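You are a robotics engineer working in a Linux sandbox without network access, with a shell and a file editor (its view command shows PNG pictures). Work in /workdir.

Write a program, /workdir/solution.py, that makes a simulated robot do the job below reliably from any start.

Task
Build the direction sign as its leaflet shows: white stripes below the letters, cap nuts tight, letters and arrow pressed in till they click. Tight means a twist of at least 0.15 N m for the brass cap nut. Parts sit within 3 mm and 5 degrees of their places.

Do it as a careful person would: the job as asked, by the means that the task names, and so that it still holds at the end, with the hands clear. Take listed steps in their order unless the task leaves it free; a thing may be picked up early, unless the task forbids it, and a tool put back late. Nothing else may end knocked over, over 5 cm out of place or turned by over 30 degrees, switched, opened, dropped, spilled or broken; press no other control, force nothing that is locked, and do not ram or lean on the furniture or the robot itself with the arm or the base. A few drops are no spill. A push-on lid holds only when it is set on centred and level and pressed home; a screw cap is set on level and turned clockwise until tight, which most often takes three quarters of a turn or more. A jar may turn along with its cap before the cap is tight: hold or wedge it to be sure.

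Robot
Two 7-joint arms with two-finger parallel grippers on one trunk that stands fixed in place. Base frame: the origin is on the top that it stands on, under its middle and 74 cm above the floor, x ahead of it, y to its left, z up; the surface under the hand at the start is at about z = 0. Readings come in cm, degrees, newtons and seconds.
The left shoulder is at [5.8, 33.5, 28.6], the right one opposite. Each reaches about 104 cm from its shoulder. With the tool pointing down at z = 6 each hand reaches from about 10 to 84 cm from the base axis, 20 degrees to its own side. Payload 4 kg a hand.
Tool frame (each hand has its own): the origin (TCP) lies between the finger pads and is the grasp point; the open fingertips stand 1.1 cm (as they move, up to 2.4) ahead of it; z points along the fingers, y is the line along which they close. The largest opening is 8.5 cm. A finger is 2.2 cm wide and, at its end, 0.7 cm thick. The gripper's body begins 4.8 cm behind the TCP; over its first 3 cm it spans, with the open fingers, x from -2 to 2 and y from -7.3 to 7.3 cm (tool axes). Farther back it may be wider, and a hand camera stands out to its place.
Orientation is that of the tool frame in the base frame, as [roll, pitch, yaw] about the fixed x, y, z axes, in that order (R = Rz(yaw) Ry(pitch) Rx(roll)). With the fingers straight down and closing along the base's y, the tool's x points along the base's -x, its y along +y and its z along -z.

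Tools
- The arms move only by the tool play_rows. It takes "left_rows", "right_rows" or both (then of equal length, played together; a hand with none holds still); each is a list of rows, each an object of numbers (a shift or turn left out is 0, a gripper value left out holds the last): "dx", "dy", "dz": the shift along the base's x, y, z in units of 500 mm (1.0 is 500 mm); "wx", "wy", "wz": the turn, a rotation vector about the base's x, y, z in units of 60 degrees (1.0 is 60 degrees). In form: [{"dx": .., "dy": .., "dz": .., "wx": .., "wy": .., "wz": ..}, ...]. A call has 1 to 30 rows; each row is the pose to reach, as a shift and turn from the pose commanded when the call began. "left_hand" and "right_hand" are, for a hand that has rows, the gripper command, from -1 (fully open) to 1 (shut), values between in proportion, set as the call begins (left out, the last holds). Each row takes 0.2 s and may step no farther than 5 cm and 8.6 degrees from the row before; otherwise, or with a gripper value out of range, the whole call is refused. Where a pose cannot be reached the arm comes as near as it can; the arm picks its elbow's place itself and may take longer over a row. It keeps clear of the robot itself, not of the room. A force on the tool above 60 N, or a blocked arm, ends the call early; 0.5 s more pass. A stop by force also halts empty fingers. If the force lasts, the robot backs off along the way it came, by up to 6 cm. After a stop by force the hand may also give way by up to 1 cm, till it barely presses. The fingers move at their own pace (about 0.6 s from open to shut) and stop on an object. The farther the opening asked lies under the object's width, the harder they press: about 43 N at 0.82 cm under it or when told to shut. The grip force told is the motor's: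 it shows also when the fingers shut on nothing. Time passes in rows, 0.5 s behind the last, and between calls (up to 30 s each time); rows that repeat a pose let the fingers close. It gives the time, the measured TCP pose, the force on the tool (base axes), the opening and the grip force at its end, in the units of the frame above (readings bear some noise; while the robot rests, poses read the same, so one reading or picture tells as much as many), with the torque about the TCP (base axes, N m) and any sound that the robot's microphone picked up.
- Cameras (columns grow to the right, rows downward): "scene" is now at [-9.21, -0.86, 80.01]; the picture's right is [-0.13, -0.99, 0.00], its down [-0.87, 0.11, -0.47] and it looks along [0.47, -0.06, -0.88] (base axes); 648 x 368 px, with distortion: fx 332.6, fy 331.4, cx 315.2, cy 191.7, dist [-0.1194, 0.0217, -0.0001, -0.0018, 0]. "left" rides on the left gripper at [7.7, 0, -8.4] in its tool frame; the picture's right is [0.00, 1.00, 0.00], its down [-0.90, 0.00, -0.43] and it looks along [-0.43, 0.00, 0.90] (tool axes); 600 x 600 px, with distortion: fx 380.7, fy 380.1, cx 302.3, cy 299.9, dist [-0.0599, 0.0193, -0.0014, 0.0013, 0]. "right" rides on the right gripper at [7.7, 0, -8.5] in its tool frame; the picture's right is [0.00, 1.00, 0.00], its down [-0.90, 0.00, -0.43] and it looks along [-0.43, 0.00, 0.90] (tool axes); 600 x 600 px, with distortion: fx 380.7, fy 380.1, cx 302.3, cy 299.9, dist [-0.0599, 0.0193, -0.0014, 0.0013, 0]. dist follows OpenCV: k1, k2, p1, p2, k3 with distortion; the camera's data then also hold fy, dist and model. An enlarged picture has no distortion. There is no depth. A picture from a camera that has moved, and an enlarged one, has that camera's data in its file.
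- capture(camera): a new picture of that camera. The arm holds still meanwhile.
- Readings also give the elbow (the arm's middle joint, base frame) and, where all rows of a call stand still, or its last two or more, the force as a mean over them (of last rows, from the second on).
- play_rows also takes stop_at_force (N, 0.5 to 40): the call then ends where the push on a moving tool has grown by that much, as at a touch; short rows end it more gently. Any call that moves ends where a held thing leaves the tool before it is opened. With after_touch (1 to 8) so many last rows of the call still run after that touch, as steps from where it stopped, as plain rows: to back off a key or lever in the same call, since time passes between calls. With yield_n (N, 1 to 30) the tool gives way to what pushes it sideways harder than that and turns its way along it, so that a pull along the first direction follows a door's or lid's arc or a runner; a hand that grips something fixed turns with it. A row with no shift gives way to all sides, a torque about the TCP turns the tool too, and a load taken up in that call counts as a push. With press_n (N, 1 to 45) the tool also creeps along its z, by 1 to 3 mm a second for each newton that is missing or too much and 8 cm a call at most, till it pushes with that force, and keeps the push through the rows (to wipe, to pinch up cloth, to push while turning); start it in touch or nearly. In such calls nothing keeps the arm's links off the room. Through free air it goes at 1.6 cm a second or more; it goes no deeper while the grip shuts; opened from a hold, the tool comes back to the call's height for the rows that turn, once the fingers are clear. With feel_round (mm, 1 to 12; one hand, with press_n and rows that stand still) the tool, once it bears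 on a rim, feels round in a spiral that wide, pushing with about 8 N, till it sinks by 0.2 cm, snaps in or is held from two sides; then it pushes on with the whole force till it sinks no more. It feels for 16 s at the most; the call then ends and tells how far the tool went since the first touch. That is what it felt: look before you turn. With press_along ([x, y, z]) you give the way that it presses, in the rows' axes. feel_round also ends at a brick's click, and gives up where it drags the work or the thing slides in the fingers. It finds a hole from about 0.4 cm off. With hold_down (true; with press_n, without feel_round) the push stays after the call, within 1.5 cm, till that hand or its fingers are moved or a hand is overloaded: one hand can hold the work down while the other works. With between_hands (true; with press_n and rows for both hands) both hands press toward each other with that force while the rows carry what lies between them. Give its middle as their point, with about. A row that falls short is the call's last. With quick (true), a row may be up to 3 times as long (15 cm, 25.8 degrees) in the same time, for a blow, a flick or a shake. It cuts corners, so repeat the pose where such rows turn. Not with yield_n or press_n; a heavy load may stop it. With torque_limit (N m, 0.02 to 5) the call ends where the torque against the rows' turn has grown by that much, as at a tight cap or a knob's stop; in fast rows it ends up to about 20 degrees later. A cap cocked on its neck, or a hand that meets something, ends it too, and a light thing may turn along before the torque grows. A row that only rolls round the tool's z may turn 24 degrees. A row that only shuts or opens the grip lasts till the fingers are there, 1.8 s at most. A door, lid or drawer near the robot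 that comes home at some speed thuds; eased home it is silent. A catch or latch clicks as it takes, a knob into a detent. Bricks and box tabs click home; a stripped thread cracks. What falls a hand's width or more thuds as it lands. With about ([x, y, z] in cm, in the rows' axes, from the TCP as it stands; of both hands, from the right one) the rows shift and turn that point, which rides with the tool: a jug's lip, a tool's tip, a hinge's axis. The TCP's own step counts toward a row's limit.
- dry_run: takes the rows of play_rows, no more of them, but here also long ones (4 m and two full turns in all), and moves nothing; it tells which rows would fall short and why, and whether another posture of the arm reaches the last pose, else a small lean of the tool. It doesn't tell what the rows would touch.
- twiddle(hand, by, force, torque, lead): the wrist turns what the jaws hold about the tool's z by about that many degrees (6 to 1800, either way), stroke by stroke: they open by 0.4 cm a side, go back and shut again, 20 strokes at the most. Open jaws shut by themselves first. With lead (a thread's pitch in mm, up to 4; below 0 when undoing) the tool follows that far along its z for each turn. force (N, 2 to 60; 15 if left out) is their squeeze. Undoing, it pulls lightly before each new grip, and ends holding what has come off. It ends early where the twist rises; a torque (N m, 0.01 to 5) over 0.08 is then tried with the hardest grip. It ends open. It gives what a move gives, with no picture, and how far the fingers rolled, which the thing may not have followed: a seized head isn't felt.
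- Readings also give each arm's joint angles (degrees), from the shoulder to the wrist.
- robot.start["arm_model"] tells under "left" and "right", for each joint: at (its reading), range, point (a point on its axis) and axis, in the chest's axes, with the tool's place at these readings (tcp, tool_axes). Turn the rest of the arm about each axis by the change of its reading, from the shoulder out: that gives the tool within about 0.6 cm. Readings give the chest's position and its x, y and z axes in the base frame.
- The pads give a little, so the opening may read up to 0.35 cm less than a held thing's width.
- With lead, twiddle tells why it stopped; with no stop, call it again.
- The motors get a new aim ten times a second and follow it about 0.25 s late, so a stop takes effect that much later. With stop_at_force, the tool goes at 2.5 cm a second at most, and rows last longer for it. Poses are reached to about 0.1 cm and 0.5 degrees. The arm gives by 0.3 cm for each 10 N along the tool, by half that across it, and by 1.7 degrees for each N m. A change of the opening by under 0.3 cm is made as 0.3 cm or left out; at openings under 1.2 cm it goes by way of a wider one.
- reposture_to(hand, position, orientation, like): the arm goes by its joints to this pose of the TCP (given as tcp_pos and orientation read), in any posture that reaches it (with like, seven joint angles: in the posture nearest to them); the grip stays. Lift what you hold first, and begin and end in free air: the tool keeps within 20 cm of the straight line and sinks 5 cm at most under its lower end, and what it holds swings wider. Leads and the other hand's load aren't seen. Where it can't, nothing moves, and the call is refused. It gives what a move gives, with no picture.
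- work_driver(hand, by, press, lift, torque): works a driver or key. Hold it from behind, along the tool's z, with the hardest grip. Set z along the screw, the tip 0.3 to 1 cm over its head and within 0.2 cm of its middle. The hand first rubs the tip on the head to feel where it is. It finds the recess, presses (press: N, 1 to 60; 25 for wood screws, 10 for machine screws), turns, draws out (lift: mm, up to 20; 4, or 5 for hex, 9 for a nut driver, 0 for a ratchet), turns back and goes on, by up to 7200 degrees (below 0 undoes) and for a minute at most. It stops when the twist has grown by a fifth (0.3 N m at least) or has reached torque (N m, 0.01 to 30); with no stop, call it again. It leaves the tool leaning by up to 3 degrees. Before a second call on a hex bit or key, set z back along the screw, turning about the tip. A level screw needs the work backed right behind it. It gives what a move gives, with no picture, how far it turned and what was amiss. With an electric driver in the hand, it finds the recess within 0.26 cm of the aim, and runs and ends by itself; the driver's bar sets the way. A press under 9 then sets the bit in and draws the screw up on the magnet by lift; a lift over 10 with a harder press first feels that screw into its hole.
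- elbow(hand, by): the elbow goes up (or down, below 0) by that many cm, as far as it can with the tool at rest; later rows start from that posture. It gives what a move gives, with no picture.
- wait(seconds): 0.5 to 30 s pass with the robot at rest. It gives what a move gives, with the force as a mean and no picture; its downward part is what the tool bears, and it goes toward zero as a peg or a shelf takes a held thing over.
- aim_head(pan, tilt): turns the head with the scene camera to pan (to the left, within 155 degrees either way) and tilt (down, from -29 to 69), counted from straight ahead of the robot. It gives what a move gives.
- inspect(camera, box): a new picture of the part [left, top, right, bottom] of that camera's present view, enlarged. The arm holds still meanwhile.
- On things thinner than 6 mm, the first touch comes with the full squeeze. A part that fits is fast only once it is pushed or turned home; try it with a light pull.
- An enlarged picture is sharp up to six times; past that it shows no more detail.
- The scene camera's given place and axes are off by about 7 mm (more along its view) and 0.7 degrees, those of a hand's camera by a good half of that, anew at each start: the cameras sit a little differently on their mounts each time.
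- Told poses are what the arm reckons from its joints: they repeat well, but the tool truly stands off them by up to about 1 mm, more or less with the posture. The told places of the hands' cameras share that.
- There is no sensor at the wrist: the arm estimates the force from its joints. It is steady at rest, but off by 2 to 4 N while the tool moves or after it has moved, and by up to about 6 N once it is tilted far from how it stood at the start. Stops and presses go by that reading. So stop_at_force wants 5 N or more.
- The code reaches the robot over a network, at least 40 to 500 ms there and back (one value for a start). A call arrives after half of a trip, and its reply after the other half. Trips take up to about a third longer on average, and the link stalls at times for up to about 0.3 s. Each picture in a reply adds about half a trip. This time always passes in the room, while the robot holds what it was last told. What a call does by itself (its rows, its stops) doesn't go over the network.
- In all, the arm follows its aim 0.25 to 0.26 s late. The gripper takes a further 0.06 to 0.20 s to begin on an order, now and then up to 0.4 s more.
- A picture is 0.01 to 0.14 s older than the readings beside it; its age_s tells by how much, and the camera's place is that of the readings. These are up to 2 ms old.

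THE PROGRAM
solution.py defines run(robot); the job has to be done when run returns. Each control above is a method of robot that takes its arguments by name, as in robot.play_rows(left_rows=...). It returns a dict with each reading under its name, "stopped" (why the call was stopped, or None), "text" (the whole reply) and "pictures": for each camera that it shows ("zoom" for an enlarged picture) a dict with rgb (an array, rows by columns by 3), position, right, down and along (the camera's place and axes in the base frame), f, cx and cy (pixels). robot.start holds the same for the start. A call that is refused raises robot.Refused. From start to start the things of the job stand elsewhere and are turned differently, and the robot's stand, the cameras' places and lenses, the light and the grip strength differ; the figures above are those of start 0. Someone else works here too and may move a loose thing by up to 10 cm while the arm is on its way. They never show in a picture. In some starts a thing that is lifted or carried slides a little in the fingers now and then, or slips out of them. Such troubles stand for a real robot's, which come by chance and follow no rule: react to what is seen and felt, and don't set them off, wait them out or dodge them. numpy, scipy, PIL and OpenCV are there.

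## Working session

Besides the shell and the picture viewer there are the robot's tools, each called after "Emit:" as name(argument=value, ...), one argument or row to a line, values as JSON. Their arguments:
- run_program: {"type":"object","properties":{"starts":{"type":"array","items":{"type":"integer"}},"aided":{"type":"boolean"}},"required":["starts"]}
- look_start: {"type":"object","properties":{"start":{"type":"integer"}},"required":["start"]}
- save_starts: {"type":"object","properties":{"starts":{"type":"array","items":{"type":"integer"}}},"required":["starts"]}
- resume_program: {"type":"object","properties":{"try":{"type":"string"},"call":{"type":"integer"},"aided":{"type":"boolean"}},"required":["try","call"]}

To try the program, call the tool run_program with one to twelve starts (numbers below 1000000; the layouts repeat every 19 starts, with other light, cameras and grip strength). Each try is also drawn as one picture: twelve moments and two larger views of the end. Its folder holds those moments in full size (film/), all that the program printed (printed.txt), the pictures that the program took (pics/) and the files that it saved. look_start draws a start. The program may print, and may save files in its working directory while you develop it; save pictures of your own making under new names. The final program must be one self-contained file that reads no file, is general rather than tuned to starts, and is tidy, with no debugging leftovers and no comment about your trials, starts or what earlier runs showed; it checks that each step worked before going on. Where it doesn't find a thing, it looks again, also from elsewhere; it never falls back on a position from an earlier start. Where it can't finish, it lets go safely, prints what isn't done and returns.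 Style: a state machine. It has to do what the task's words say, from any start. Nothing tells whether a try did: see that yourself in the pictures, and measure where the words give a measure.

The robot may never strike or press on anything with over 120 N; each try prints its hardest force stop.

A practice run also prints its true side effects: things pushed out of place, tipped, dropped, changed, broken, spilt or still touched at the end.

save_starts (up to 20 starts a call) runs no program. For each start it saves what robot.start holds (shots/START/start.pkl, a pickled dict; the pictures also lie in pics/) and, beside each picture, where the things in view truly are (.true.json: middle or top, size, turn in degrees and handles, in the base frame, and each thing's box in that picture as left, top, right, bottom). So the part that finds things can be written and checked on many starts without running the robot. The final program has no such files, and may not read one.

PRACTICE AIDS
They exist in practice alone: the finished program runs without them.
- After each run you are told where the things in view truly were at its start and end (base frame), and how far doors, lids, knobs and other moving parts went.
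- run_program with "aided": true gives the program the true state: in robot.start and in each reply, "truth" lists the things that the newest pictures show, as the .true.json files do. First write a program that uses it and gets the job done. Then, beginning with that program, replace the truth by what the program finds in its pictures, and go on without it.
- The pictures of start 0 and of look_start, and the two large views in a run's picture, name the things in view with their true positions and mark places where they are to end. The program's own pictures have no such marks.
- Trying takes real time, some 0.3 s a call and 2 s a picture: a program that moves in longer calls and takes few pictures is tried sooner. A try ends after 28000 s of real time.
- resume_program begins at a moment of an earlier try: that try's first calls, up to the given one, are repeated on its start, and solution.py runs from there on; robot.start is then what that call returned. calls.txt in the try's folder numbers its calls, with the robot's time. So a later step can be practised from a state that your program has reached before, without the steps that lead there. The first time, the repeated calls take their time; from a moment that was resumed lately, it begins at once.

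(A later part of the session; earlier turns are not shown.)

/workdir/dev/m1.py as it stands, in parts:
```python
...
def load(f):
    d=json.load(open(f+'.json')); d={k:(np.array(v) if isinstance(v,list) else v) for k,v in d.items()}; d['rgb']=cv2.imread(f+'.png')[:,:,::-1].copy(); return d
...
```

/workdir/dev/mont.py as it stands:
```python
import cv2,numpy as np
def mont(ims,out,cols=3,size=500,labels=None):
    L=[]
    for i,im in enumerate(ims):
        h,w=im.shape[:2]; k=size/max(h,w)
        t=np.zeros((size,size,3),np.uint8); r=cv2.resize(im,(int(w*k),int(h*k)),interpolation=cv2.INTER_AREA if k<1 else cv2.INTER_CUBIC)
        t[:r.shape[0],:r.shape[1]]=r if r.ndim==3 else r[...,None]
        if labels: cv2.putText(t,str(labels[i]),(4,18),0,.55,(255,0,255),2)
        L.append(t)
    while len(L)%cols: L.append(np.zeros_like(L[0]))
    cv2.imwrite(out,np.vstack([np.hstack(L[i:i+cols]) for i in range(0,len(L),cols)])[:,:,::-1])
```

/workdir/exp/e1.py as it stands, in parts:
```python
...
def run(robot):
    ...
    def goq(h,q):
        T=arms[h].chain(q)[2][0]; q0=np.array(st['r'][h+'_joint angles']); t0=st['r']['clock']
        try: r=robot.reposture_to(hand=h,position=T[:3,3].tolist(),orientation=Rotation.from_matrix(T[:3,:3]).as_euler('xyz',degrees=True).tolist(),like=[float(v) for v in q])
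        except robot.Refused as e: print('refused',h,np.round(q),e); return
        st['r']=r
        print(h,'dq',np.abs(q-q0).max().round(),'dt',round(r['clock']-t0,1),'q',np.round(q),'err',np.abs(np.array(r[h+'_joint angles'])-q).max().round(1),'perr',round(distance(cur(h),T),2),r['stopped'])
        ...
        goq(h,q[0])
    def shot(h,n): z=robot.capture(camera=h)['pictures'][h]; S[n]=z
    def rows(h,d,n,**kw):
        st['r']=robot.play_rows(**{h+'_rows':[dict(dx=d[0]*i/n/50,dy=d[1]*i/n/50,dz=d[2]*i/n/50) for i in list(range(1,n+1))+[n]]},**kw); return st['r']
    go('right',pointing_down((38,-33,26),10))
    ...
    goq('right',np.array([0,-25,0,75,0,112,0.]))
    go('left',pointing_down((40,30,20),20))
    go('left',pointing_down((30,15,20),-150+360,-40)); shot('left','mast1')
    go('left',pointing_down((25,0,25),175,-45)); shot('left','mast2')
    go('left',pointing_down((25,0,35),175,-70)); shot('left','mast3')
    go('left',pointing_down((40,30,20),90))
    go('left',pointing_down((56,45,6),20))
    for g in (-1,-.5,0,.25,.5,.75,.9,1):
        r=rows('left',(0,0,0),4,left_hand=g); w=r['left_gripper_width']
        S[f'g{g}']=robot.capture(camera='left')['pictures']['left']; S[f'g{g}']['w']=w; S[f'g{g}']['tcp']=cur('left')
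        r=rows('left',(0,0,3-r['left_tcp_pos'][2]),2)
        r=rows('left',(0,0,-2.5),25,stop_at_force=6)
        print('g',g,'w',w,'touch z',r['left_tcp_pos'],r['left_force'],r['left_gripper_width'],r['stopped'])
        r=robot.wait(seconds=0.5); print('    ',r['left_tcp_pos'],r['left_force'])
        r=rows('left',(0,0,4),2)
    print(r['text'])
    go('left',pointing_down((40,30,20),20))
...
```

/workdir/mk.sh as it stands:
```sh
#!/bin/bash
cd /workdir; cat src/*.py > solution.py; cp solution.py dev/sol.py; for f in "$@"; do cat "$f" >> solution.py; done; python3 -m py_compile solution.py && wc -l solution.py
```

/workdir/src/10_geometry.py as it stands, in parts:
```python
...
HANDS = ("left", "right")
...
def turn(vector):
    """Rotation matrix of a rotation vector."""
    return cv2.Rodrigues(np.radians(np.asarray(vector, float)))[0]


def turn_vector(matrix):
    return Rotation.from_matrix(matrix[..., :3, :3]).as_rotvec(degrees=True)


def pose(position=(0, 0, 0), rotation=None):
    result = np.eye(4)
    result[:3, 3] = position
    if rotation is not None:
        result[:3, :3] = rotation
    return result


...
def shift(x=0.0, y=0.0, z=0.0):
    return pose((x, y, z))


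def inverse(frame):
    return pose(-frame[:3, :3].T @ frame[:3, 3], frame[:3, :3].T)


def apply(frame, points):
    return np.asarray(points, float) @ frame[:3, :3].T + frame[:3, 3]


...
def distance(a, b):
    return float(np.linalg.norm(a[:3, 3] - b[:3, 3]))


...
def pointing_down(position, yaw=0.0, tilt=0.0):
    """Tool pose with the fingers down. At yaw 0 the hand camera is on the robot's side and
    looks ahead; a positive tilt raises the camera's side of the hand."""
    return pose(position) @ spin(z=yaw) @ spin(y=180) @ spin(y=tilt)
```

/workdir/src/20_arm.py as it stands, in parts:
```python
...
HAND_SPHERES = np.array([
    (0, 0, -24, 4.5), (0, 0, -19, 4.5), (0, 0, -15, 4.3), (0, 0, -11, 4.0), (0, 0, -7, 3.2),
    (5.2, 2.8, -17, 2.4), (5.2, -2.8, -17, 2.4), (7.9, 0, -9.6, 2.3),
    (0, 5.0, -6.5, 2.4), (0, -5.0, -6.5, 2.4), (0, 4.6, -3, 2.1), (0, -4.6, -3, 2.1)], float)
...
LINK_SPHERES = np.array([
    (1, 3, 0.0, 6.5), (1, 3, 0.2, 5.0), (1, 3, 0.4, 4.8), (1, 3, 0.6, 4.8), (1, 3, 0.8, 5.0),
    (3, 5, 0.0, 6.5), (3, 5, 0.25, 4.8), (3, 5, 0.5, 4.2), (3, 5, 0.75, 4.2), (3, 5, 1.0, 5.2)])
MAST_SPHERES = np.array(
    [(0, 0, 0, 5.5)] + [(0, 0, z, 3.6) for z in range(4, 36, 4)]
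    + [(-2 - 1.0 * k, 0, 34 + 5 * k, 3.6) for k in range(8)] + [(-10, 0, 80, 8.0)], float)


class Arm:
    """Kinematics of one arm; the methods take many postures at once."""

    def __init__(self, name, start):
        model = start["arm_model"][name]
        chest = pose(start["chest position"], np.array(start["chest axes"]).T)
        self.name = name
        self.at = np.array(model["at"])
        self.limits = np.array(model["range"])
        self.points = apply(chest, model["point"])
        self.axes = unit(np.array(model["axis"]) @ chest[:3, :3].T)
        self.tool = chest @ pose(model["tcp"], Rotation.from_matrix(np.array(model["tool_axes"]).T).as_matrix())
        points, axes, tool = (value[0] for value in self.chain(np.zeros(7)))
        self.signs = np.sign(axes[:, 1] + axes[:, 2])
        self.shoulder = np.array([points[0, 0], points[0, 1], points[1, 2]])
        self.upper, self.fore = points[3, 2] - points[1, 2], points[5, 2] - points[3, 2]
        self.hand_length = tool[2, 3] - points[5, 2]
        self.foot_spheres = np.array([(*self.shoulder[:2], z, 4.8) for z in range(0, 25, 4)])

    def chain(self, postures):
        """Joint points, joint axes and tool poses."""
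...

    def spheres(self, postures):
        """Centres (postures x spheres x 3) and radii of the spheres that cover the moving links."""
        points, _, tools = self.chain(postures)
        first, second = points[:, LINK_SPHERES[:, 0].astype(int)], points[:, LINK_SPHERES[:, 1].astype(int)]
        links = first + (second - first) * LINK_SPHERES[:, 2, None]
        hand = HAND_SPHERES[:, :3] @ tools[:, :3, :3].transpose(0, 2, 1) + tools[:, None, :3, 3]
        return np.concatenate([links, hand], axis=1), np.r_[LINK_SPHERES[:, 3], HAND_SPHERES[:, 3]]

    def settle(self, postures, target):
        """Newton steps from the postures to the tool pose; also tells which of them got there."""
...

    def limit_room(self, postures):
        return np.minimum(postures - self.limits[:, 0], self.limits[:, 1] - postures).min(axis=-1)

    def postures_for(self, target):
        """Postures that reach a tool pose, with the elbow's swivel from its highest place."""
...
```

```bash
cd /workdir; python3 - <<'EOF'
s=open('src/20_arm.py').read()
a=s.index('MAST_SPHERES'); b=s.index('class Arm')
s=s[:a]+'''MAST_SPHERES = np.array(
    [(0, 0, 0, 5.2), (0, 0, 4, 5.0), (4, 1.2, 9, 2.4), (4, -1.2, 9, 2.4), (-5, 0, 9, 4.0), (-10, 0, 82, 8.0)]
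    + [(2.3 - 0.265 * z, 0, z, 2.5) for z in range(9, 76, 3)], float)
FINGER_WIDTH, FINGER_THICKNESS, FULL_OPENING = 2.2, 0.7, 8.52


def finger_reach(opening):
    """How far the fingertips stand ahead of the TCP."""
    return math.sqrt(5.715 ** 2 - (opening / 2 - 0.55) ** 2) - 3.28


'''+s[b:]
s=s.replace('''    def spheres(self, postures):
        """Centres (postures x spheres x 3) and radii of the spheres that cover the moving links."""
        points, _, tools = self.chain(postures)
        first, second = points[:, LINK_SPHERES[:, 0].astype(int)], points[:, LINK_SPHERES[:, 1].astype(int)]
        links = first + (second - first) * LINK_SPHERES[:, 2, None]
        hand = HAND_SPHERES[:, :3] @ tools[:, :3, :3].transpose(0, 2, 1) + tools[:, None, :3, 3]
        return np.concatenate([links, hand], axis=1), np.r_[LINK_SPHERES[:, 3], HAND_SPHERES[:, 3]]
''','''    def spheres(self, postures):
        """Centres (postures x spheres x 3) and radii of the spheres round the links, hand and load."""
        points, _, tools = self.chain(postures)
        first, second = points[:, LINK_SPHERES[:, 0].astype(int)], points[:, LINK_SPHERES[:, 1].astype(int)]
        links = first + (second - first) * LINK_SPHERES[:, 2, None]
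        carried = np.concatenate([HAND_SPHERES, self.load])
        hand = carried[:, :3] @ tools[:, :3, :3].transpose(0, 2, 1) + tools[:, None, :3, 3]
        return np.concatenate([links, hand], axis=1), np.r_[LINK_SPHERES[:, 3], carried[:, 3]]
''')
s=s.replace('''for z in range(0, 25, 4)])
''','''for z in range(0, 25, 4)])
        self.load = np.zeros((0, 4))
''')
s=s.replace('''    def limit_room''','''    def follow(self, posture, poses):
        """The postures that the arm will take along a row of tool poses, or None where it cannot."""
        postures = []
        for target in poses:
            (posture,), (reached,) = self.settle(posture, target)
            if not reached or self.limit_room(posture) < 1.5:
                return None
            postures.append(posture)
        return np.array(postures)

    def limit_room''')
open('src/20_arm.py','w').write(s)
EOF
cat > src/30_body.py <<'EOF'

# ---------------------------------------------------------------- the room

LEAFLET_WIDTH, LEAFLET_HEIGHT, LEAFLET_LEAN = 42.0, 29.7, 28.0
TRAVEL_FLOOR = 5.4          # fingertips and loads travel above this height, clear of studs and nuts


class Trouble(Exception):
    """A step did not work."""


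class Room:
    """What the arms have to keep away from, as far as it has been seen."""

    def __init__(self):
        self.table = None       # lowest and highest x and y; walls stand at the far and the right edge
        self.leaflet = None     # frame in the middle of its foot, x pointing away from the reader

    def gap(self, points):
        """Distance of points from the walls and the leaflet, less a margin."""
        gaps = np.full(points.shape[:-1], 100.0)
        if self.table is not None:
            low, high = self.table
            gaps = np.minimum(high[0] - points[..., 0], points[..., 1] - low[1]) - 2.0
        if self.leaflet is not None:
            x, y, z = np.moveaxis(apply(inverse(self.leaflet), points), -1, 0)
            lean = math.radians(LEAFLET_LEAN)
            front = np.maximum(z * math.sin(lean) - x * math.cos(lean), z - LEAFLET_HEIGHT * math.cos(lean) - 1)
            beside = np.abs(y) - LEAFLET_WIDTH / 2
            outside = np.hypot(np.maximum(front, 0), np.maximum(beside, 0))
            gaps = np.minimum(gaps, outside + np.minimum(np.maximum(front, beside), 0) - 0.8)
        return gaps


# ---------------------------------------------------------------- moving

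def sphere_gaps(centres, radii, others):
    spans = np.linalg.norm(centres[:, :, None] - others[..., None, :, :3], axis=-1)
    return (spans - radii[:, None] - others[..., None, :, 3]).min(axis=(1, 2))


def subdivide(start, poses, step=4.8):
    """Poses from start through the given ones, no farther apart than a row may be."""
    rows = []
    for target in poses:
        offset, twist = target[:3, 3] - start[:3, 3], turn_vector(target[:3, :3] @ start[:3, :3].T)
        count = max(1, math.ceil(max(np.linalg.norm(offset) / step, np.linalg.norm(twist) / 8.3)))
        rows += [pose(start[:3, 3] + offset * k / count, turn(twist * k / count) @ start[:3, :3])
                 for k in range(1, count + 1)]
        start = target
    return rows


class Body:
    """The robot: its readings, safe movements and pictures. One arm works while the other is parked."""

    def __init__(self, robot):
        self.robot = robot
        self.reading = robot.start
        self.arms = {hand: Arm(hand, robot.start) for hand in HANDS}
        self.room = Room()
        self.parked = set()
        self.random = np.random.default_rng(0)
        self.cameras = {name: Camera(name, robot.start) for name in ("scene",) + HANDS}

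    def tool(self, hand):
        return tool_pose(self.reading, hand)

    def posture(self, hand):
        return np.array(self.reading[hand + "_joint angles"])

    def opening(self, hand):
        return self.reading[hand + "_gripper_width"]

    def force(self, hand):
        return np.array(self.reading[hand + "_force"])

    def call(self, control, **arguments):
        try:
            self.reading = getattr(self.robot, control)(**arguments)
        except self.robot.Refused as refusal:
            raise Trouble(f"{control} was refused: {refusal}")
        return self.reading

    def parking(self, hand):
        return np.array([0, -25, 0, 75, 0, 108, np.clip(self.posture(hand)[6], -150, 150)], float)

    def clearance(self, hand, postures, floor=None, other_parked=True):
        """For each posture, the room left to the table, the furniture and the robot itself."""
        arm = self.arms[hand]
        other = HANDS[hand == "left"]
        centres, radii = arm.spheres(postures)
        others, other_radii = self.arms[other].spheres(
            self.parking(other) if other_parked and other not in self.parked else self.posture(other))
        robot = np.concatenate([MAST_SPHERES, self.arms[other].foot_spheres, np.c_[others[0], other_radii]])
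        upper_arm = np.concatenate([centres[:, :4], np.broadcast_to(radii[:4, None], (len(centres), 4, 1))], axis=2)
        links, hand_end = len(LINK_SPHERES), len(LINK_SPHERES) + len(HAND_SPHERES)
        gaps = [(self.room.gap(centres) - radii)[:, 1:].min(axis=1),
                (centres[:, :hand_end, 2] - radii[:hand_end]).min(axis=1),
                (centres[:, 1:links, 2] - radii[1:links]).min(axis=1) - TRAVEL_FLOOR,
                sphere_gaps(centres[:, 1:], radii[1:], robot) - 1.0,
                sphere_gaps(centres[:, links - 2:], radii[links - 2:], arm.foot_spheres) - 1.0,
                sphere_gaps(centres[:, links - 1:], radii[links - 1:], upper_arm) - 1.0]
        if floor is not None:
            tips = apply_each(arm.chain(postures)[2], (0, 0, 2.5))[:, 2]
            gaps += [tips - floor, (centres[:, links:, 2] - np.minimum(radii[links:], 1.5)).min(axis=1) - floor]
        return np.min(gaps, axis=0)

    def reach(self, hand, poses):
        """The best posture at the first pose from which the hand gets to all of them, and its cost."""
        arm = self.arms[hand]
        postures, swivels = arm.postures_for(poses[0])
        if not len(postures):
            return None, math.inf
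        costs, reached = np.abs(swivels) / 25, np.ones(len(postures), bool)
        later = postures
        for target in poses:
            later, there = arm.settle(later, target)
            clearance, room = self.clearance(hand, later), arm.limit_room(later)
            reached &= there & (clearance > 0) & (room > 2)
            costs += (np.maximum(12 - room, 0) / 4 + np.maximum(1.5 - clearance, 0) / 2) / len(poses)
            if not reached.any():
                return None, math.inf
        best = np.argmin(np.where(reached, costs, math.inf))
        return postures[best], costs[best]

    def play(self, hand, poses, opening=None, **options):
        """Plays tool poses as rows; returns why it stopped early, if it did."""
        for first in range(0, len(poses), 30):
            start, rows = self.tool(hand), []
            for target in poses[first:first + 30]:
                offset = (target[:3, 3] - start[:3, 3]) / 50
                twist = turn_vector(target[:3, :3] @ start[:3, :3].T) / 60
                rows.append(dict(zip(("dx", "dy", "dz", "wx", "wy", "wz"), map(float, (*offset, *twist)))))
            if opening is not None:
                options[hand + "_hand"] = float(np.clip(1 - 2 * opening / FULL_OPENING, -1, 1))
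            if self.call("play_rows", **{hand + "_rows": rows}, **options)["stopped"]:
                return self.reading["stopped"]
        return None

    def grip(self, hand, opening, rows=3):
        self.play(hand, [self.tool(hand)] * rows, opening)
        return self.opening(hand)

    def line(self, hand, *poses, step=4.0, opening=None, **options):
        """Moves straight through the poses; returns why it stopped early, if it did."""
        return self.play(hand, subdivide(self.tool(hand), poses, step), opening, **options)

    def move(self, hand, *poses, step=4.0, opening=None):
        """Moves straight through the poses, which have to be reached."""
        stopped = self.line(hand, *poses, step=step, opening=opening)
        if stopped or distance(self.tool(hand), poses[-1]) > 0.6:
            raise Trouble(f"the {hand} hand fell short of its pose: {stopped or 'out of reach'}")

    def trim(self, hand, target, within=0.025):
        """Takes out what is left between the tool and a pose that it has nearly reached."""
        for _ in range(3):
            if distance(self.tool(hand), target) < within:
                break
            self.line(hand, target)

    def can_follow(self, hand, poses, floor=None, margin=0.0):
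        postures = self.arms[hand].follow(self.posture(hand), subdivide(self.tool(hand), poses))
        return postures is not None and self.clearance(hand, postures, floor, False).min() > margin

    def reposture(self, hand, posture):
        target = self.arms[hand].chain(posture)[2][0]
        angles = Rotation.from_matrix(target[:3, :3]).as_euler("xyz", degrees=True)
        reply = self.call("reposture_to", hand=hand, position=target[:3, 3].tolist(),
                          orientation=angles.tolist(), like=posture.tolist())
        if reply["stopped"]:
            raise Trouble(f"the {hand} arm was stopped: {reply['stopped']}")

    @staticmethod
    def between(first, second, step=3.0):
        return np.linspace(first, second, 2 + int(np.abs(second - first).max() / step))

    def joint_path(self, hand, goal):
        """Postures to pass on a clear way to the goal posture."""
        start = self.posture(hand)
        least = min(0.0, *(self.clearance(hand, np.array([start, goal]), TRAVEL_FLOOR, False) - 0.1))

        def clear(first, second):
            return self.clearance(hand, self.between(first, second), TRAVEL_FLOOR, False).min() > least

        if clear(start, goal):
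            return [goal]
        raised = np.array([0, -8, 0, -4, 0, 12, 0.0])
        drawn_in = np.array([0, 8, 0, 118, 0, 54, 0.0])
        own = np.array([1, 0, 0, 0, 0, 0, 1])
        vias = [(start + goal) / 2 + k * raised for k in (0.5, 1, 2)]
        for end in (start, goal, (start + goal) / 2):
            vias += [end + k * raised for k in (0.5, 1.5)] + [own * end + drawn_in + k * raised for k in (0, 1.5)]
        for _ in range(60):
            middle = start + (goal - start) * self.random.uniform(size=7)
            vias.append(middle + self.random.uniform(0, 2.5) * raised + self.random.normal(size=7) * (20, 6, 15, 8, 10, 6, 25))
        vias = np.array(vias)
        vias = vias[(self.arms[hand].limit_room(vias) > 3) & (self.clearance(hand, vias, TRAVEL_FLOOR, False) > 0.5)]
        lengths = np.linalg.norm(vias - start, axis=1) + np.linalg.norm(vias - goal, axis=1)
        leaving, arriving = [], []
        for via in vias[np.argsort(lengths)]:
            leaves, arrives = clear(start, via), clear(via, goal)
            if leaves and arrives:
                return [via, goal]
            leaving += [via] * bool(leaves)
            arriving += [via] * bool(arrives)
        for first in leaving[:8]:
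            for second in arriving[:8]:
                if clear(first, second):
                    return [first, second, goal]
        raise Trouble(f"no clear way for the {hand} arm")

    def go_to_posture(self, hand, goal, opening=None):
        """Follows a clear joint path: by rows where the arm keeps to it by itself, else by its joints."""
        arm = self.arms[hand]
        for via in self.joint_path(hand, goal):
            tools = arm.chain(self.between(self.posture(hand), via, 0.5))[2]
            poses = [self.tool(hand)]
            for tool, ahead in zip(tools, tools[1:]):
                if distance(poses[-1], ahead) > 4.7 or np.linalg.norm(turn_vector(inverse(poses[-1]) @ ahead)) > 8.2:
                    poses.append(tool)
            poses = poses[1:] + [tools[-1]]
            planned = self.clearance(hand, self.between(self.posture(hand), via), None, False).min()
            postures = arm.follow(self.posture(hand), poses)
            if (postures is not None and arm.limit_room(postures).min() > min(8, arm.limit_room(self.posture(hand)))
                    and np.abs(postures[-1] - via).max() < 60
                    and self.clearance(hand, postures, None, False).min() > min(planned - 0.2, 3.0)):
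                stopped = self.play(hand, subdivide(self.tool(hand), poses), opening)
                DEBUG("rows", hand, len(poses), "want", via.round(), "pred", postures[-1].round(), "got", self.posture(hand).round())
                if stopped:
                    raise Trouble(f"the {hand} arm was stopped: {stopped}")
                if distance(self.tool(hand), poses[-1]) < 0.5:
                    continue
            DEBUG("reposture", hand, self.posture(hand).round(), via.round())
            self.reposture(hand, via)

    def rise(self, hand):
        """Lifts the hand straight up to where it may travel."""
        centres, radii = self.arms[hand].spheres(self.posture(hand))
        lowest = min(apply(self.tool(hand), (0, 0, 2.5))[2], (centres[0, :, 2] - np.minimum(radii, 1.5)).min())
        if lowest < TRAVEL_FLOOR:
            self.line(hand, shift(z=TRAVEL_FLOOR + 0.5 - lowest) @ self.tool(hand))

    def park(self, hand):
        if hand not in self.parked:
            self.rise(hand)
            self.go_to_posture(hand, self.parking(hand))
            self.parked.add(hand)

    def travel(self, hand, target, then=(), opening=None):
        """Goes to a pose in free air, in a posture from which the poses in `then` can be reached."""
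        self.park(HANDS[hand == "left"])
        self.parked.discard(hand)
        self.rise(hand)
        poses = [target, *then]
        near = distance(self.tool(hand), target) < 15
        if near and self.can_follow(hand, poses) and self.can_follow(hand, [target], TRAVEL_FLOOR - 0.5):
            self.move(hand, target, opening=opening)
            return
        posture, _ = self.reach(hand, poses)
        if posture is None:
            raise Trouble(f"the {hand} hand cannot reach its pose")
        self.go_to_posture(hand, posture, opening)
        if then and not self.can_follow(hand, poses):
            self.reposture(hand, posture)
        if opening is not None and abs(self.opening(hand) - opening) > 0.3:
            self.grip(hand, opening)

    def picture(self, name, box=None):
        camera = self.cameras[name]
        if box is None:
            return Picture(camera, self.robot.capture(camera=name)["pictures"][name])
        return Picture(camera, self.robot.inspect(camera=name, box=[int(v) for v in box])["pictures"]["zoom"])

    def view_of(self, hand, point, radius):
        """An enlarged picture of the ball round a point, from where the hand camera is."""
        return self.picture(hand, self.cameras[hand].box_round(self.tool(hand), point, radius))

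EOF
cat >> src/10_geometry.py <<'EOF'

def apply_each(frames, point):
    return frames[:, :3, :3] @ np.asarray(point, float) + frames[:, :3, 3]


def tool_pose(reading, hand):
    rotation = Rotation.from_euler("xyz", reading[hand + "_orientation"], degrees=True).as_matrix()
    return pose(reading[hand + "_tcp_pos"], rotation)

def DEBUG(*a): print(*a)
EOF
cat > src/25_pictures.py <<'EOF'

# ---------------------------------------------------------------- pictures

class Camera:
    """A camera, with the correction of its told place that the program finds."""

    def __init__(self, name, start):
        self.name = name
        self.correction = np.eye(4)
        self.first = Picture(self, start["pictures"][name])
        self.mount = inverse(tool_pose(start, name)) @ self.first.told if name in HANDS else None

    def on(self, tool):
        """The frame of a hand camera at a tool pose."""
        return tool @ self.mount @ self.correction

    def box_round(self, tool, point, radius):
        local = apply(inverse(self.on(tool)), point)
        centre = self.first.pixels(local[None])[0]
        size = np.array(self.first.rgb.shape[1::-1])
        half = np.clip(radius * self.first.focal[0] / max(local[2], 1) * np.linalg.norm(local) / max(local[2], 1), 50, size.min() / 2)
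        centre = np.clip(centre, half, size - half)
        return (*(centre - half), *(centre + half))


class Picture:
    def __init__(self, camera, data):
        self.camera = camera
        self.rgb = np.ascontiguousarray(data["rgb"])
        axes = np.array([data["right"], data["down"], data["along"]], float).T
        self.told = pose(data["position"], Rotation.from_matrix(axes).as_matrix())
        self.focal = np.array([data["f"], data.get("fy", data["f"])])
        self.centre = np.array([data["cx"], data["cy"]])
        self.distortion = np.array(data.get("dist", np.zeros(5)), float)
        self.smoothed = {}

    @property
    def frame(self):
        return self.told @ self.camera.correction

    @property
    def eye(self):
        return self.frame[:3, 3]

    def pixels(self, local):
        """Pixels of points in the camera's frame; those behind it or far aside land off the picture."""
        depth = np.maximum(local[..., 2], 1e-3)
        x, y = np.clip(local[..., 0] / depth, -1.5, 1.5), np.clip(local[..., 1] / depth, -1.5, 1.5)
        if self.distortion.any():
            k1, k2, p1, p2, k3 = self.distortion
            r2 = x * x + y * y
            gain = 1 + r2 * (k1 + r2 * (k2 + r2 * k3))
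            x, y = x * gain + 2 * p1 * x * y + p2 * (r2 + 2 * x * x), y * gain + p1 * (r2 + 2 * y * y) + 2 * p2 * x * y
        return np.stack([x, y], axis=-1) * self.focal + self.centre

    def project(self, points):
        return self.pixels(apply(inverse(self.frame), points))

    def inside(self, pixels, margin=2):
        return ((pixels > margin) & (pixels < np.array(self.rgb.shape[1::-1]) - 1 - margin)).all(axis=-1)

    def scale(self, point):
        """Pixels to the centimetre at a point."""
        return self.focal[0] / max(apply(inverse(self.frame), point)[2], 1.0)

    def sample(self, pixels, blur=0.0):
        """Colours at a two-dimensional array of pixels."""
        blur = round(blur * 2) / 2
        if blur not in self.smoothed:
            image = self.rgb.astype(np.float32)
            self.smoothed[blur] = cv2.GaussianBlur(image, (0, 0), blur) if blur else image
        pixels = pixels.astype(np.float32)
        return cv2.remap(self.smoothed[blur], pixels[..., 0], pixels[..., 1], cv2.INTER_LINEAR,
                         borderMode=cv2.BORDER_REPLICATE)

EOF
cat > exp/e2.py <<'EOF'
import pickle, time
def run(robot):
    b=Body(robot); S={'start':robot.start}
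    t=time.time()
    for h in HANDS: b.park(h)
    r=b.call('aim_head',pan=-10,tilt=66); print(r['clock'],r['pictures'].keys())
    S['wide']=robot.capture(camera='scene')['pictures']['scene']
    S['tiles']=[]
    for x0 in (40,220,400):
        for y0 in (40,150,240):
            S['tiles'].append(robot.inspect(camera='scene',box=[x0,y0,x0+216,y0+123])['pictures']['zoom'])
    S['truth']=r['truth']
    print(time.time()-t)
    b.travel('left',pointing_down((33,14,30),-100+360*0))
    S['hand']=robot.inspect(camera='scene',box=[130,0,346,123])['pictures']['zoom'];S['handT']=b.tool('left')
    b.travel('left',pointing_down((33,0,30),90))
    S['hand2']=robot.inspect(camera='scene',box=[180,0,396,123])['pictures']['zoom'];S['hand2T']=b.tool('left')
    b.travel('right',pointing_down((30,0,12),-60))
    b.travel('right',pointing_down((20,10,12),-120))
    b.travel('right',pointing_down((35,-35,12),120))
    print(time.time()-t,b.reading['clock'])
    pickle.dump(S,open('S.pkl','wb'))
EOF
./mk.sh exp/e2.py; cd dev; python3 -c "
from sol import *
import pickle,time
class R: pass
for s in range(19):
  r=R(); r.start=pickle.load(open(f'../shots/{s}/start.pkl','rb')); b=Body(r)
  for h in HANDS:
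    p=b.joint_path(h,b.parking(h)); T=b.arms[h].chain(b.between(b.posture(h),p[0]))[2][:,:3,3]
    f=b.arms[h].follow(b.posture(h),b.arms[h].chain(b.between(b.posture(h),p[0]))[2])
    print(s,h,len(p),T[0].round(),(T[:,0].max()-T[0,0]).round(1),(T[:,2].min()-T[0,2]).round(1),None if f is None else f[-1].round(),end=' | ')
  print()
"
```

```text
585 solution.py
0 left 1 [49. 24. 24.] 0.0 0.0 [-32. -26.  -6.  75. -13. 110. 168.] | 0 right 1 [ 50. -21.  25.] 0.0 0.0 [-36. -26.  -7.  75. -15. 111. 164.] | 
1 left 1 [54. -4. 32.] 0.0 0.0 [  2. -25.   0.  75.   1. 108. 137.] | 1 right 1 [ 50. -57.  24.] 0.1 0.0 [  12.  -25.    2.   75.    5.  108. -145.] | 
2 left 1 [46. 30. 28.] 0.0 0.0 [-51. -27.  -9.  75. -20. 113. 172.] | 2 right 1 [ 45. -10.  27.] 0.3 0.0 [-10. -25.  -2.  75.  -4. 108. 144.] | 
3 left 1 [40. 23. 34.] 0.0 0.0 None | 3 right 1 [ 44. -12.  32.] 0.0 0.0 [-18. -25.  -4.  75.  -7. 109. 150.] | 
4 left 1 [54.  9. 26.] 0.0 0.0 [-13. -25.  -3.  75.  -5. 108. 149.] | 4 right 1 [ 52. -46.  28.] 0.0 0.0 [  35.  -26.    7.   75.   14.  110. -163.] | 
5 left 1 [44. 13. 29.] 0.0 0.0 [-13. -25.  -3.  75.  -5. 108. 150.] | 5 right 1 [ 43. -17.  28.] 0.1 0.0 [-28. -25.  -6.  75. -11. 110. 158.] | 
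6 left 1 [45. 10. 30.] 0.0 0.0 [-14. -25.  -3.  75.  -6. 108. 146.] | 6 right 1 [ 46. -29.  28.] 0.0 0.0 None | 
7 left 1 [54.  2. 32.] 0.0 0.0 [  0. -25.   0.  75.   0. 108. 142.] | 7 right 1 [ 45. -40.  32.] 0.0 0.0 None | 
8 left 1 [44. 12. 30.] 0.0 0.0 [-12. -25.  -3.  75.  -5. 108. 148.] | 8 right 1 [ 45. -30.  27.] 0.0 0.0 None | 
9 left 1 [43. 16. 26.] 0.3 0.0 [-22. -25.  -4.  75.  -9. 109. 154.] | 9 right 1 [ 47. -28.  29.] 0.0 0.0 None | 
10 left 1 [41. 20. 31.] 0.0 0.0 [-19. -25.  -4.  75.  -8. 109. 161.] | 10 right 1 [ 43. -16.  32.] 0.0 0.0 [-25. -25.  -5.  75. -10. 109. 157.] | 
11 left 1 [38. 50. 31.] 0.3 0.0 [   7.  -25.    1.   75.    3.  108. -152.] | 11 right 1 [38.  2. 31.] 2.6 0.0 [ 28. -26.   6.  75.  11. 110. 116.] | 
12 left 1 [47. 41. 25.] 0.0 0.0 [  37.  -26.    7.   75.   15.  111. -170.] | 12 right 1 [38.  2. 32.] 2.4 0.0 [ 29. -26.   6.  75.  12. 110. 116.] | 
13 left 1 [49. 39. 32.] 0.0 0.0 [  37.  -26.    7.   75.   15.  111. -172.] | 13 right 1 [46. -5. 24.] 0.7 0.0 [  2. -25.   0.  75.   1. 108. 136.] | 
14 left 1 [40. 22. 31.] 0.0 0.0 None | 14 right 1 [ 42. -19.  34.] 0.0 0.0 [-28. -26.  -6.  75. -11. 110. 164.] | 
15 left 1 [37. -5. 28.] 3.6 0.0 [ 27. -26.   5.  75.  11. 109. 114.] | 15 right 1 [ 43. -46.  28.] 0.0 0.0 [  26.  -26.    5.   75.   11.  109. -164.] | 
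16 left 1 [48. 26. 30.] 0.0 0.0 None | 16 right 1 [ 49. -24.  32.] 0.0 0.0 [-46. -26.  -9.  75. -19. 112. 170.] | 
17 left 1 [44. 13. 29.] 0.1 0.0 [-13. -25.  -3.  75.  -5. 108. 150.] | 17 right 1 [ 42. -19.  32.] 0.0 0.0 [-31. -26.  -6.  75. -12. 110. 165.] | 
18 left 1 [43. 16. 33.] 0.0 0.0 [-12. -25.  -2.  75.  -5. 108. 156.] | 18 right 1 [ 49. -23.  29.] 0.0 0.0 [-38. -26.  -7.  75. -15. 111. 169.] | 
```

Emit:
run_program(
  starts=[0,11,15,4],
  aided=true,
)

```text
start 0: the program ran to its end; ended at 47 s after 21 calls; force stops 0; side effects: none; picture: runs/008_start0/film.png
truly, at the start (base frame, cm): dark sign backplate middle [33.3, -9.1, 2.2], turned -91.0 degrees; green sign slat middle [37.2, -38.0, 1.9], turned 0.0 degrees; blue sign slat middle [37.2, -47.0, 1.9], turned 0.0 degrees; standoff barrel middle [21.5, -16.5, 0.9], turned -173.0 degrees; standoff barrel middle [13.1, 1.3, 0.9], turned -54.0 degrees; standoff barrel middle [47.4, -1.1, 0.9], turned 20.0 degrees; standoff barrel middle [47.1, -7.0, 0.9], turned 109.0 degrees; brass cap nut middle [48.1, -14.1, 0.7], turned -158.0 degrees; brass cap nut middle [40.3, -32.3, 0.7], turned 98.0 degrees; brass cap nut middle [30.2, -57.0, 0.7], turned -40.0 degrees; brass cap nut middle [20.5, -27.5, 0.7], turned -156.0 degrees; white letter e middle [61.9, 26.9, 1.0], turned -113.0 degrees; white letter x middle [34.1, 41.6, 1.0], turned -93.0 degrees; white letter i middle [48.7, 37.0, 0.6], turned 139.0 degrees; white letter t middle [47.3, 7.8, 0.8], turned 86.0 degrees; white letter w middle [27.6, 11.8, 0.9], turned -150.0 degrees
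truly, at the end (base frame, cm): dark sign backplate middle [33.3, -9.1, 2.2], turned -91.0 degrees; green sign slat middle [37.2, -38.0, 1.9], turned 0.0 degrees; blue sign slat middle [37.2, -47.0, 1.9], turned 0.0 degrees; standoff barrel middle [21.5, -16.5, 0.9], turned -173.0 degrees; standoff barrel middle [13.1, 1.3, 0.9], turned -54.0 degrees; standoff barrel middle [47.4, -1.1, 0.9], turned 20.0 degrees; standoff barrel middle [47.1, -7.0, 0.9], turned 109.0 degrees; brass cap nut middle [48.1, -14.1, 0.7], turned -158.0 degrees; brass cap nut middle [40.3, -32.3, 0.7], turned 98.0 degrees; brass cap nut middle [30.2, -57.0, 0.7], turned -40.0 degrees; brass cap nut middle [20.5, -27.5, 0.7], turned -156.0 degrees; white letter e middle [61.9, 26.9, 1.0], turned -113.0 degrees; white letter x middle [34.1, 41.6, 1.0], turned -93.0 degrees; white letter i middle [48.7, 37.0, 0.6], turned 139.0 degrees; white letter t middle [47.3, 7.8, 0.8], turned 86.0 degrees; white letter w middle [27.6, 11.8, 0.9], turned -150.0 degrees
reposture left [-17.  27. -43.  92.  20.  68. 150.] [  0. -25.   0.  75.   0. 108. 150.]
reposture right [-17.  32. -51.  88.  25.  72. 143.] [  0. -25.   0.  75.   0. 108. 143.]
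8.1 dict_keys([])
13.501049995422363
reposture left [  3. -25.   0.  75.   1. 108. 148.] [  35.    4.    0.  104.   -0.   72. -115.]
rows left 11 want [  0. -25.   0.  75.   0. 108.  31.] pred [  4. -25.   1.  75.   2. 108.  28.] got [  5. -25.   1.  75.   2. 108.  28.]
rows right 15 want [ 54.  27.   0. 110.  -0.  43.  66.] pred [ 36.  30. -25. 109.  18.  45.  49.] got [ 38.  30. -23. 109.  16.  44.  51.]
rows right 16 want [ -4.  16.   0. 130.  -0.  34. -56.] pred [ 20.  17.  30. 131. -15.  35. -39.] got [ 19.  16.  29. 131. -14.  35. -40.]
42.2486457824707 46.5

start 11: the program ran to its end; ended at 32 s after 21 calls; force stops 0; side effects: none; picture: runs/008_start11/film.png
truly, at the start (base frame, cm): dark sign backplate middle [27.3, 4.1, 2.2], turned -63.0 degrees; green sign slat middle [37.2, -23.0, 1.9], turned 0.0 degrees; blue sign slat middle [37.2, -32.0, 1.9], turned 0.0 degrees; standoff barrel middle [14.5, 27.4, 0.9], turned 47.0 degrees; standoff barrel middle [14.5, 31.3, 0.9], turned -174.0 degrees; standoff barrel middle [57.5, 31.7, 0.9], turned -109.0 degrees; brass cap nut middle [20.7, -20.1, 0.7], turned 109.0 degrees; brass cap nut middle [20.0, -30.5, 0.7], turned 119.0 degrees; brass cap nut middle [33.2, -42.3, 0.7], turned -54.0 degrees; brass cap nut middle [12.5, -21.6, 0.7], turned 13.0 degrees; white letter e middle [38.5, 29.0, 1.3], turned -56.0 degrees; white letter x middle [54.3, 40.3, 1.0], turned -17.0 degrees; white letter i middle [33.4, 55.9, 0.6], turned 84.0 degrees; white letter t middle [16.4, 35.7, 0.8], turned -72.0 degrees; white letter w middle [34.4, 50.4, 0.9], turned 19.0 degrees; white letter c middle [27.0, 35.0, 1.6], turned -90.0 degrees
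truly, at the end (base frame, cm): dark sign backplate middle [27.3, 4.1, 2.2], turned -63.0 degrees; green sign slat middle [37.2, -23.0, 1.9], turned 0.0 degrees; blue sign slat middle [37.2, -32.0, 1.9], turned 0.0 degrees; standoff barrel middle [14.5, 27.4, 0.9], turned 47.0 degrees; standoff barrel middle [14.5, 31.3, 0.9], turned -174.0 degrees; standoff barrel middle [57.5, 31.7, 0.9], turned -109.0 degrees; brass cap nut middle [20.7, -20.1, 0.7], turned 109.0 degrees; brass cap nut middle [20.0, -30.5, 0.7], turned 119.0 degrees; brass cap nut middle [33.2, -42.3, 0.7], turned -54.0 degrees; brass cap nut middle [12.5, -21.6, 0.7], turned 13.0 degrees; white letter e middle [38.5, 29.0, 1.3], turned -56.0 degrees; white letter x middle [54.3, 40.3, 1.0], turned -17.0 degrees; white letter i middle [33.4, 55.9, 0.6], turned 84.0 degrees; white letter t middle [16.4, 35.7, 0.8], turned -72.0 degrees; white letter w middle [34.4, 50.4, 0.9], turned 19.0 degrees; white letter c middle [27.0, 35.0, 1.6], turned -90.0 degrees
rows left 9 want [   0.  -25.    0.   75.    0.  108. -148.] pred [   7.  -25.    1.   75.    3.  108. -152.] got [   6.  -25.    1.   75.    2.  108. -152.]
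reposture right [ 50.  23.   2.  77.  -1.  80. 133.] [  0. -25.   0.  75.   0. 108. 133.]
7.0 dict_keys([])
11.377338647842407
rows left 10 want [  35.    4.    0.  104.   -0.   72. -115.] pred [  26.    4.  -10.  103.    1.   72. -116.] got [  24.    5.  -12.  103.    1.   72. -116.]
rows left 11 want [  0. -25.   0.  75.   0. 108.  27.] pred [ -7. -25.  -2.  75.  -3. 108.  32.] got [ -5. -25.  -1.  75.  -2. 108.  30.]
rows right 15 want [ 54.  27.   0. 110.  -0.  43.  66.] pred [ 38.  30. -23. 109.  16.  44.  51.] got [ 39.  29. -21. 109.  14.  44.  52.]
rows right 16 want [ -4.  16.   0. 130.  -0.  34. -56.] pred [ 22.  17.  32. 131. -16.  35. -38.] got [ 22.  17.  32. 131. -16.  35. -38.]
30.572015285491943 31.8

start 15: the program ran to its end; ended at 46 s after 22 calls; force stops 0; side effects: none; picture: runs/008_start15/film.png
truly, at the start (base frame, cm): dark sign backplate middle [34.9, -26.5, 2.2], turned -98.0 degrees; green sign slat middle [37.2, -53.0, 1.9], turned 0.0 degrees; blue sign slat middle [37.2, -62.0, 1.9], turned 0.0 degrees; standoff barrel middle [20.5, -32.4, 0.9], turned -112.0 degrees; standoff barrel middle [16.0, -29.9, 0.9], turned 59.0 degrees; standoff barrel middle [33.1, 22.0, 0.9], turned 15.0 degrees; standoff barrel middle [15.1, -24.7, 0.9], turned 89.0 degrees; brass cap nut middle [45.9, -71.2, 0.7], turned -121.0 degrees; brass cap nut middle [19.7, -15.6, 0.7], turned -154.0 degrees; white letter e middle [26.3, 25.3, 1.0], turned -83.0 degrees; white letter x middle [52.0, 16.5, 1.1], turned 173.0 degrees; white letter i middle [20.2, 9.4, 0.6], turned -47.0 degrees; white letter t middle [50.4, 4.0, 1.6], turned 151.0 degrees; white letter w middle [10.9, -2.5, 0.9], turned 67.0 degrees; white letter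 c middle [46.2, 23.7, 0.9], turned 118.0 degrees; white pinned arrow middle [19.2, -8.9, 1.0], turned 67.0 degrees
truly, at the end (base frame, cm): dark sign backplate middle [34.9, -26.5, 2.2], turned -98.0 degrees; green sign slat middle [37.2, -53.0, 1.9], turned 0.0 degrees; blue sign slat middle [37.2, -62.0, 1.9], turned 0.0 degrees; standoff barrel middle [20.5, -32.4, 0.9], turned -112.0 degrees; standoff barrel middle [16.0, -29.9, 0.9], turned 59.0 degrees; standoff barrel middle [33.1, 22.0, 0.9], turned 15.0 degrees; standoff barrel middle [15.1, -24.7, 0.9], turned 89.0 degrees; brass cap nut middle [19.7, -15.6, 0.7], turned -154.0 degrees; white letter e middle [26.3, 25.3, 1.0], turned -83.0 degrees; white letter x middle [52.0, 16.5, 1.1], turned 173.0 degrees; white letter i middle [20.2, 9.4, 0.6], turned -47.0 degrees; white letter t middle [50.4, 4.0, 1.6], turned 151.0 degrees; white letter w middle [10.9, -2.5, 0.9], turned 67.0 degrees; white letter c middle [46.2, 23.7, 0.9], turned 118.0 degrees; white pinned arrow middle [19.2, -8.9, 1.0], turned 67.0 degrees; direction sign leaflet middle [57.7, -26.6, 13.3], turned -90.0 degrees
reposture left [ 50.  26.   0.  77.  -0.  77. 130.] [  0. -25.   0.  75.   0. 108. 130.]
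reposture right [  14.   15.   43.   97.  -11.   72. -148.] [   0.  -25.    0.   75.    0.  108. -148.]
7.1 dict_keys([])
11.521434783935547
reposture left [  1. -25.   0.  75.   1. 108. 129.] [  35.    4.    0.  104.   -0.   72. -115.]
rows left 11 want [  0. -25.   0.  75.   0. 108.  31.] pred [  3. -25.   1.  75.   1. 108.  29.] got [  4. -25.   1.  75.   1. 108.  28.]
rows right 35 want [ 54.  27.   0. 110.  -0.  43.  66.] pred [ 37.  30. -23. 109.  16.  45.  51.] got [ 36.  30. -24. 109.  17.  45.  50.]
rows right 16 want [ -4.  16.   0. 130.  -0.  34. -56.] pred [ 19.  17.  29. 131. -14.  35. -40.] got [ 19.  17.  29. 131. -14.  35. -39.]
42.56048941612244 45.8

start 4: the program ran to its end; ended at 53 s after 22 calls; force stops 0; side effects: none; picture: runs/008_start4/film.png
truly, at the start (base frame, cm): dark sign backplate middle [32.1, -7.0, 2.2], turned -91.0 degrees; green sign slat middle [27.2, -38.0, 1.9], turned 0.0 degrees; blue sign slat middle [27.2, -47.0, 1.9], turned 0.0 degrees; standoff barrel middle [13.1, -17.8, 0.9], turned -14.0 degrees; standoff barrel middle [14.2, 33.7, 0.9], turned 76.0 degrees; standoff barrel middle [6.4, 7.6, 0.9], turned 89.0 degrees; standoff barrel middle [43.9, 23.0, 0.9], turned -134.0 degrees; brass cap nut middle [14.6, -27.3, 0.7], turned 118.0 degrees; brass cap nut middle [24.6, -32.8, 0.7], turned 9.0 degrees; brass cap nut middle [35.8, -30.4, 0.7], turned -57.0 degrees; white letter e middle [17.9, -2.0, 1.0], turned -82.0 degrees; white letter x middle [1.8, 13.5, 1.0], turned -86.0 degrees; white letter i middle [46.5, 28.0, 0.6], turned -111.0 degrees; white letter t middle [12.4, 4.0, 0.8], turned -86.0 degrees; white letter w middle [16.1, 12.9, 1.2], turned -49.0 degrees; white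 letter c middle [9.4, -10.5, 0.9], turned 25.0 degrees
truly, at the end (base frame, cm): dark sign backplate middle [32.1, -7.0, 2.2], turned -91.0 degrees; green sign slat middle [27.2, -38.0, 1.9], turned 0.0 degrees; blue sign slat middle [27.2, -47.0, 1.9], turned 0.0 degrees; standoff barrel middle [13.1, -17.8, 0.9], turned -14.0 degrees; standoff barrel middle [14.2, 33.7, 0.9], turned 76.0 degrees; standoff barrel middle [6.4, 7.6, 0.9], turned 89.0 degrees; standoff barrel middle [43.9, 23.0, 0.9], turned -134.0 degrees; brass cap nut middle [14.6, -27.3, 0.7], turned 118.0 degrees; brass cap nut middle [24.6, -32.8, 0.7], turned 9.0 degrees; brass cap nut middle [35.8, -30.4, 0.7], turned -57.0 degrees; white letter e middle [17.9, -2.0, 1.0], turned -82.0 degrees; white letter x middle [1.8, 13.5, 1.0], turned -86.0 degrees; white letter i middle [46.5, 28.0, 0.6], turned -111.0 degrees; white letter t middle [12.4, 4.0, 0.8], turned -86.0 degrees; white letter w middle [16.1, 12.9, 1.2], turned -49.0 degrees; white letter c middle [9.4, -10.5, 0.9], turned 25.0 degrees
rows left 12 want [  0. -25.   0.  75.   0. 108. 141.] pred [-14. -25.  -3.  75.  -6. 108. 150.] got [-11. -25.  -2.  75.  -5. 108. 148.]
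reposture right [  16.   31.   54.   81.  -25.   80. -142.] [   0.  -25.    0.   75.    0.  108. -142.]
8.3 dict_keys([])
16.507867097854614
reposture left [-11. -25.  -2.  75.  -5. 108. 148.] [  35.    4.    0.  104.   -0.   72. -115.]
rows left 11 want [  0. -25.   0.  75.   0. 108.  31.] pred [  4. -25.   1.  75.   1. 108.  29.] got [  4. -25.   1.  75.   1. 108.  29.]
rows right 34 want [ 54.  27.  -0. 110.   0.  43.  66.] pred [ 37.  30. -23. 109.  16.  44.  51.] got [ 36.  30. -24. 109.  17.  45.  50.]
rows right 16 want [ -4.  16.   0. 130.  -0.  34. -56.] pred [ 19.  17.  29. 131. -14.  35. -40.] got [ 20.  17.  29. 131. -13.  35. -41.]
52.20650839805603 53.1
```

```bash
cd /workdir; ls -d --time-style=full-iso -l runs/*/solution.py runs/*/film.png | tail -8 | cut -c30-; stat -c '%n %y' runs/0{08,09,10,11}*/printed.txt
```

```text
565 1970-01-01 00:00:00.000000000 +0000 runs/008_start0/film.png
648 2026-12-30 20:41:36.062014758 +0000 runs/008_start0/solution.py
128 1970-01-01 00:00:00.000000000 +0000 runs/008_start11/film.png
648 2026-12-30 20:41:35.724238307 +0000 runs/008_start11/solution.py
395 1970-01-01 00:00:00.000000000 +0000 runs/008_start15/film.png
648 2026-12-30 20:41:36.458614082 +0000 runs/008_start15/solution.py
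790 1970-01-01 00:00:00.000000000 +0000 runs/008_start4/film.png
648 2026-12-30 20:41:36.154182024 +0000 runs/008_start4/solution.py
runs/008_start0/printed.txt 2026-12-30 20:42:20.085829713 +0000
runs/008_start11/printed.txt 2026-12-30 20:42:08.363058612 +0000
runs/008_start15/printed.txt 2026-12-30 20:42:20.401829727 +0000
runs/008_start4/printed.txt 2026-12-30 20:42:30.045830133 +0000stat: cannot statx 'runs/009*/printed.txt': No such file or directory
stat: cannot statx 'runs/010*/printed.txt': No such file or directory
stat: cannot statx 'runs/011*/printed.txt': No such file or directory
```

```bash
cd /workdir
cat >> src/25_pictures.py <<'EOF'

class Plan:
    """Pictures redrawn as seen from straight above, on a level plane."""

    def __init__(self, pictures, low, high, height, scale):
        self.low, self.scale, self.height = np.array(low, float), scale, height
        columns, rows = np.ceil((np.array(high) - self.low) * scale).astype(int)
        self.rgb = np.zeros((rows, columns, 3), np.float32)
        weight = np.zeros((rows, columns), np.float32)
        coarse = self.places(np.stack(np.meshgrid(np.arange(-4, columns + 8, 4), np.arange(-4, rows + 8, 4)), axis=-1))
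        fine = [(np.indices((rows, columns), np.float32)[k] + 4) / 4 for k in (1, 0)]
        for picture in pictures:
            pixels = cv2.remap(picture.project(coarse).astype(np.float32), *fine, cv2.INTER_LINEAR)
            size = np.array(picture.rgb.shape[1::-1], np.float32)
            depth = np.minimum(pixels, size - 1 - pixels).min(axis=-1) * picture.focal[0]
            better = depth > weight
            blur = 0.4 * picture.scale(coarse.mean(axis=(0, 1))) / scale
            self.rgb[better] = picture.sample(pixels, min(blur, 3) if blur > 0.6 else 0)[better]
            weight[better] = depth[better]
        self.seen = weight > 0

    def places(self, pixels):
        xy = np.asarray(pixels) / self.scale + self.low
        return np.concatenate([xy, np.full((*xy.shape[:-1], 1), self.height)], axis=-1)

    def pixels(self, points):
        return (np.asarray(points)[..., :2] - self.low) * self.scale

EOF
./mk.sh; cd dev; python3 -c "
from sol import *
from mont import mont
import pickle,time
ims=[]
for s in (11,15):
    S=pickle.load(open(f'../runs/008_start{s}/S.pkl','rb')); c=Camera('scene',S['start'])
    t=time.time();p=Plan([Picture(c,z) for z in [S['wide']]+S['tiles']],(-10,-90),(80,75),1.5,6); print(time.time()-t)
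    ims.append(p.rgb.transpose(1,0,2)[::-1,::-1].astype(np.uint8))
a=np.vstack(ims); b=np.vstack([cv2.resize(S[k],(648,360)) for k in []]+[cv2.resize(S[k]['rgb'],(648,360)) for k in ('wide','hand','hand2')])
cv2.imwrite('../view/a.png',np.hstack([a,b])[:,:,::-1])
"
```

```text
591 solution.py
0.48665809631347656
0.4710044860839844
```

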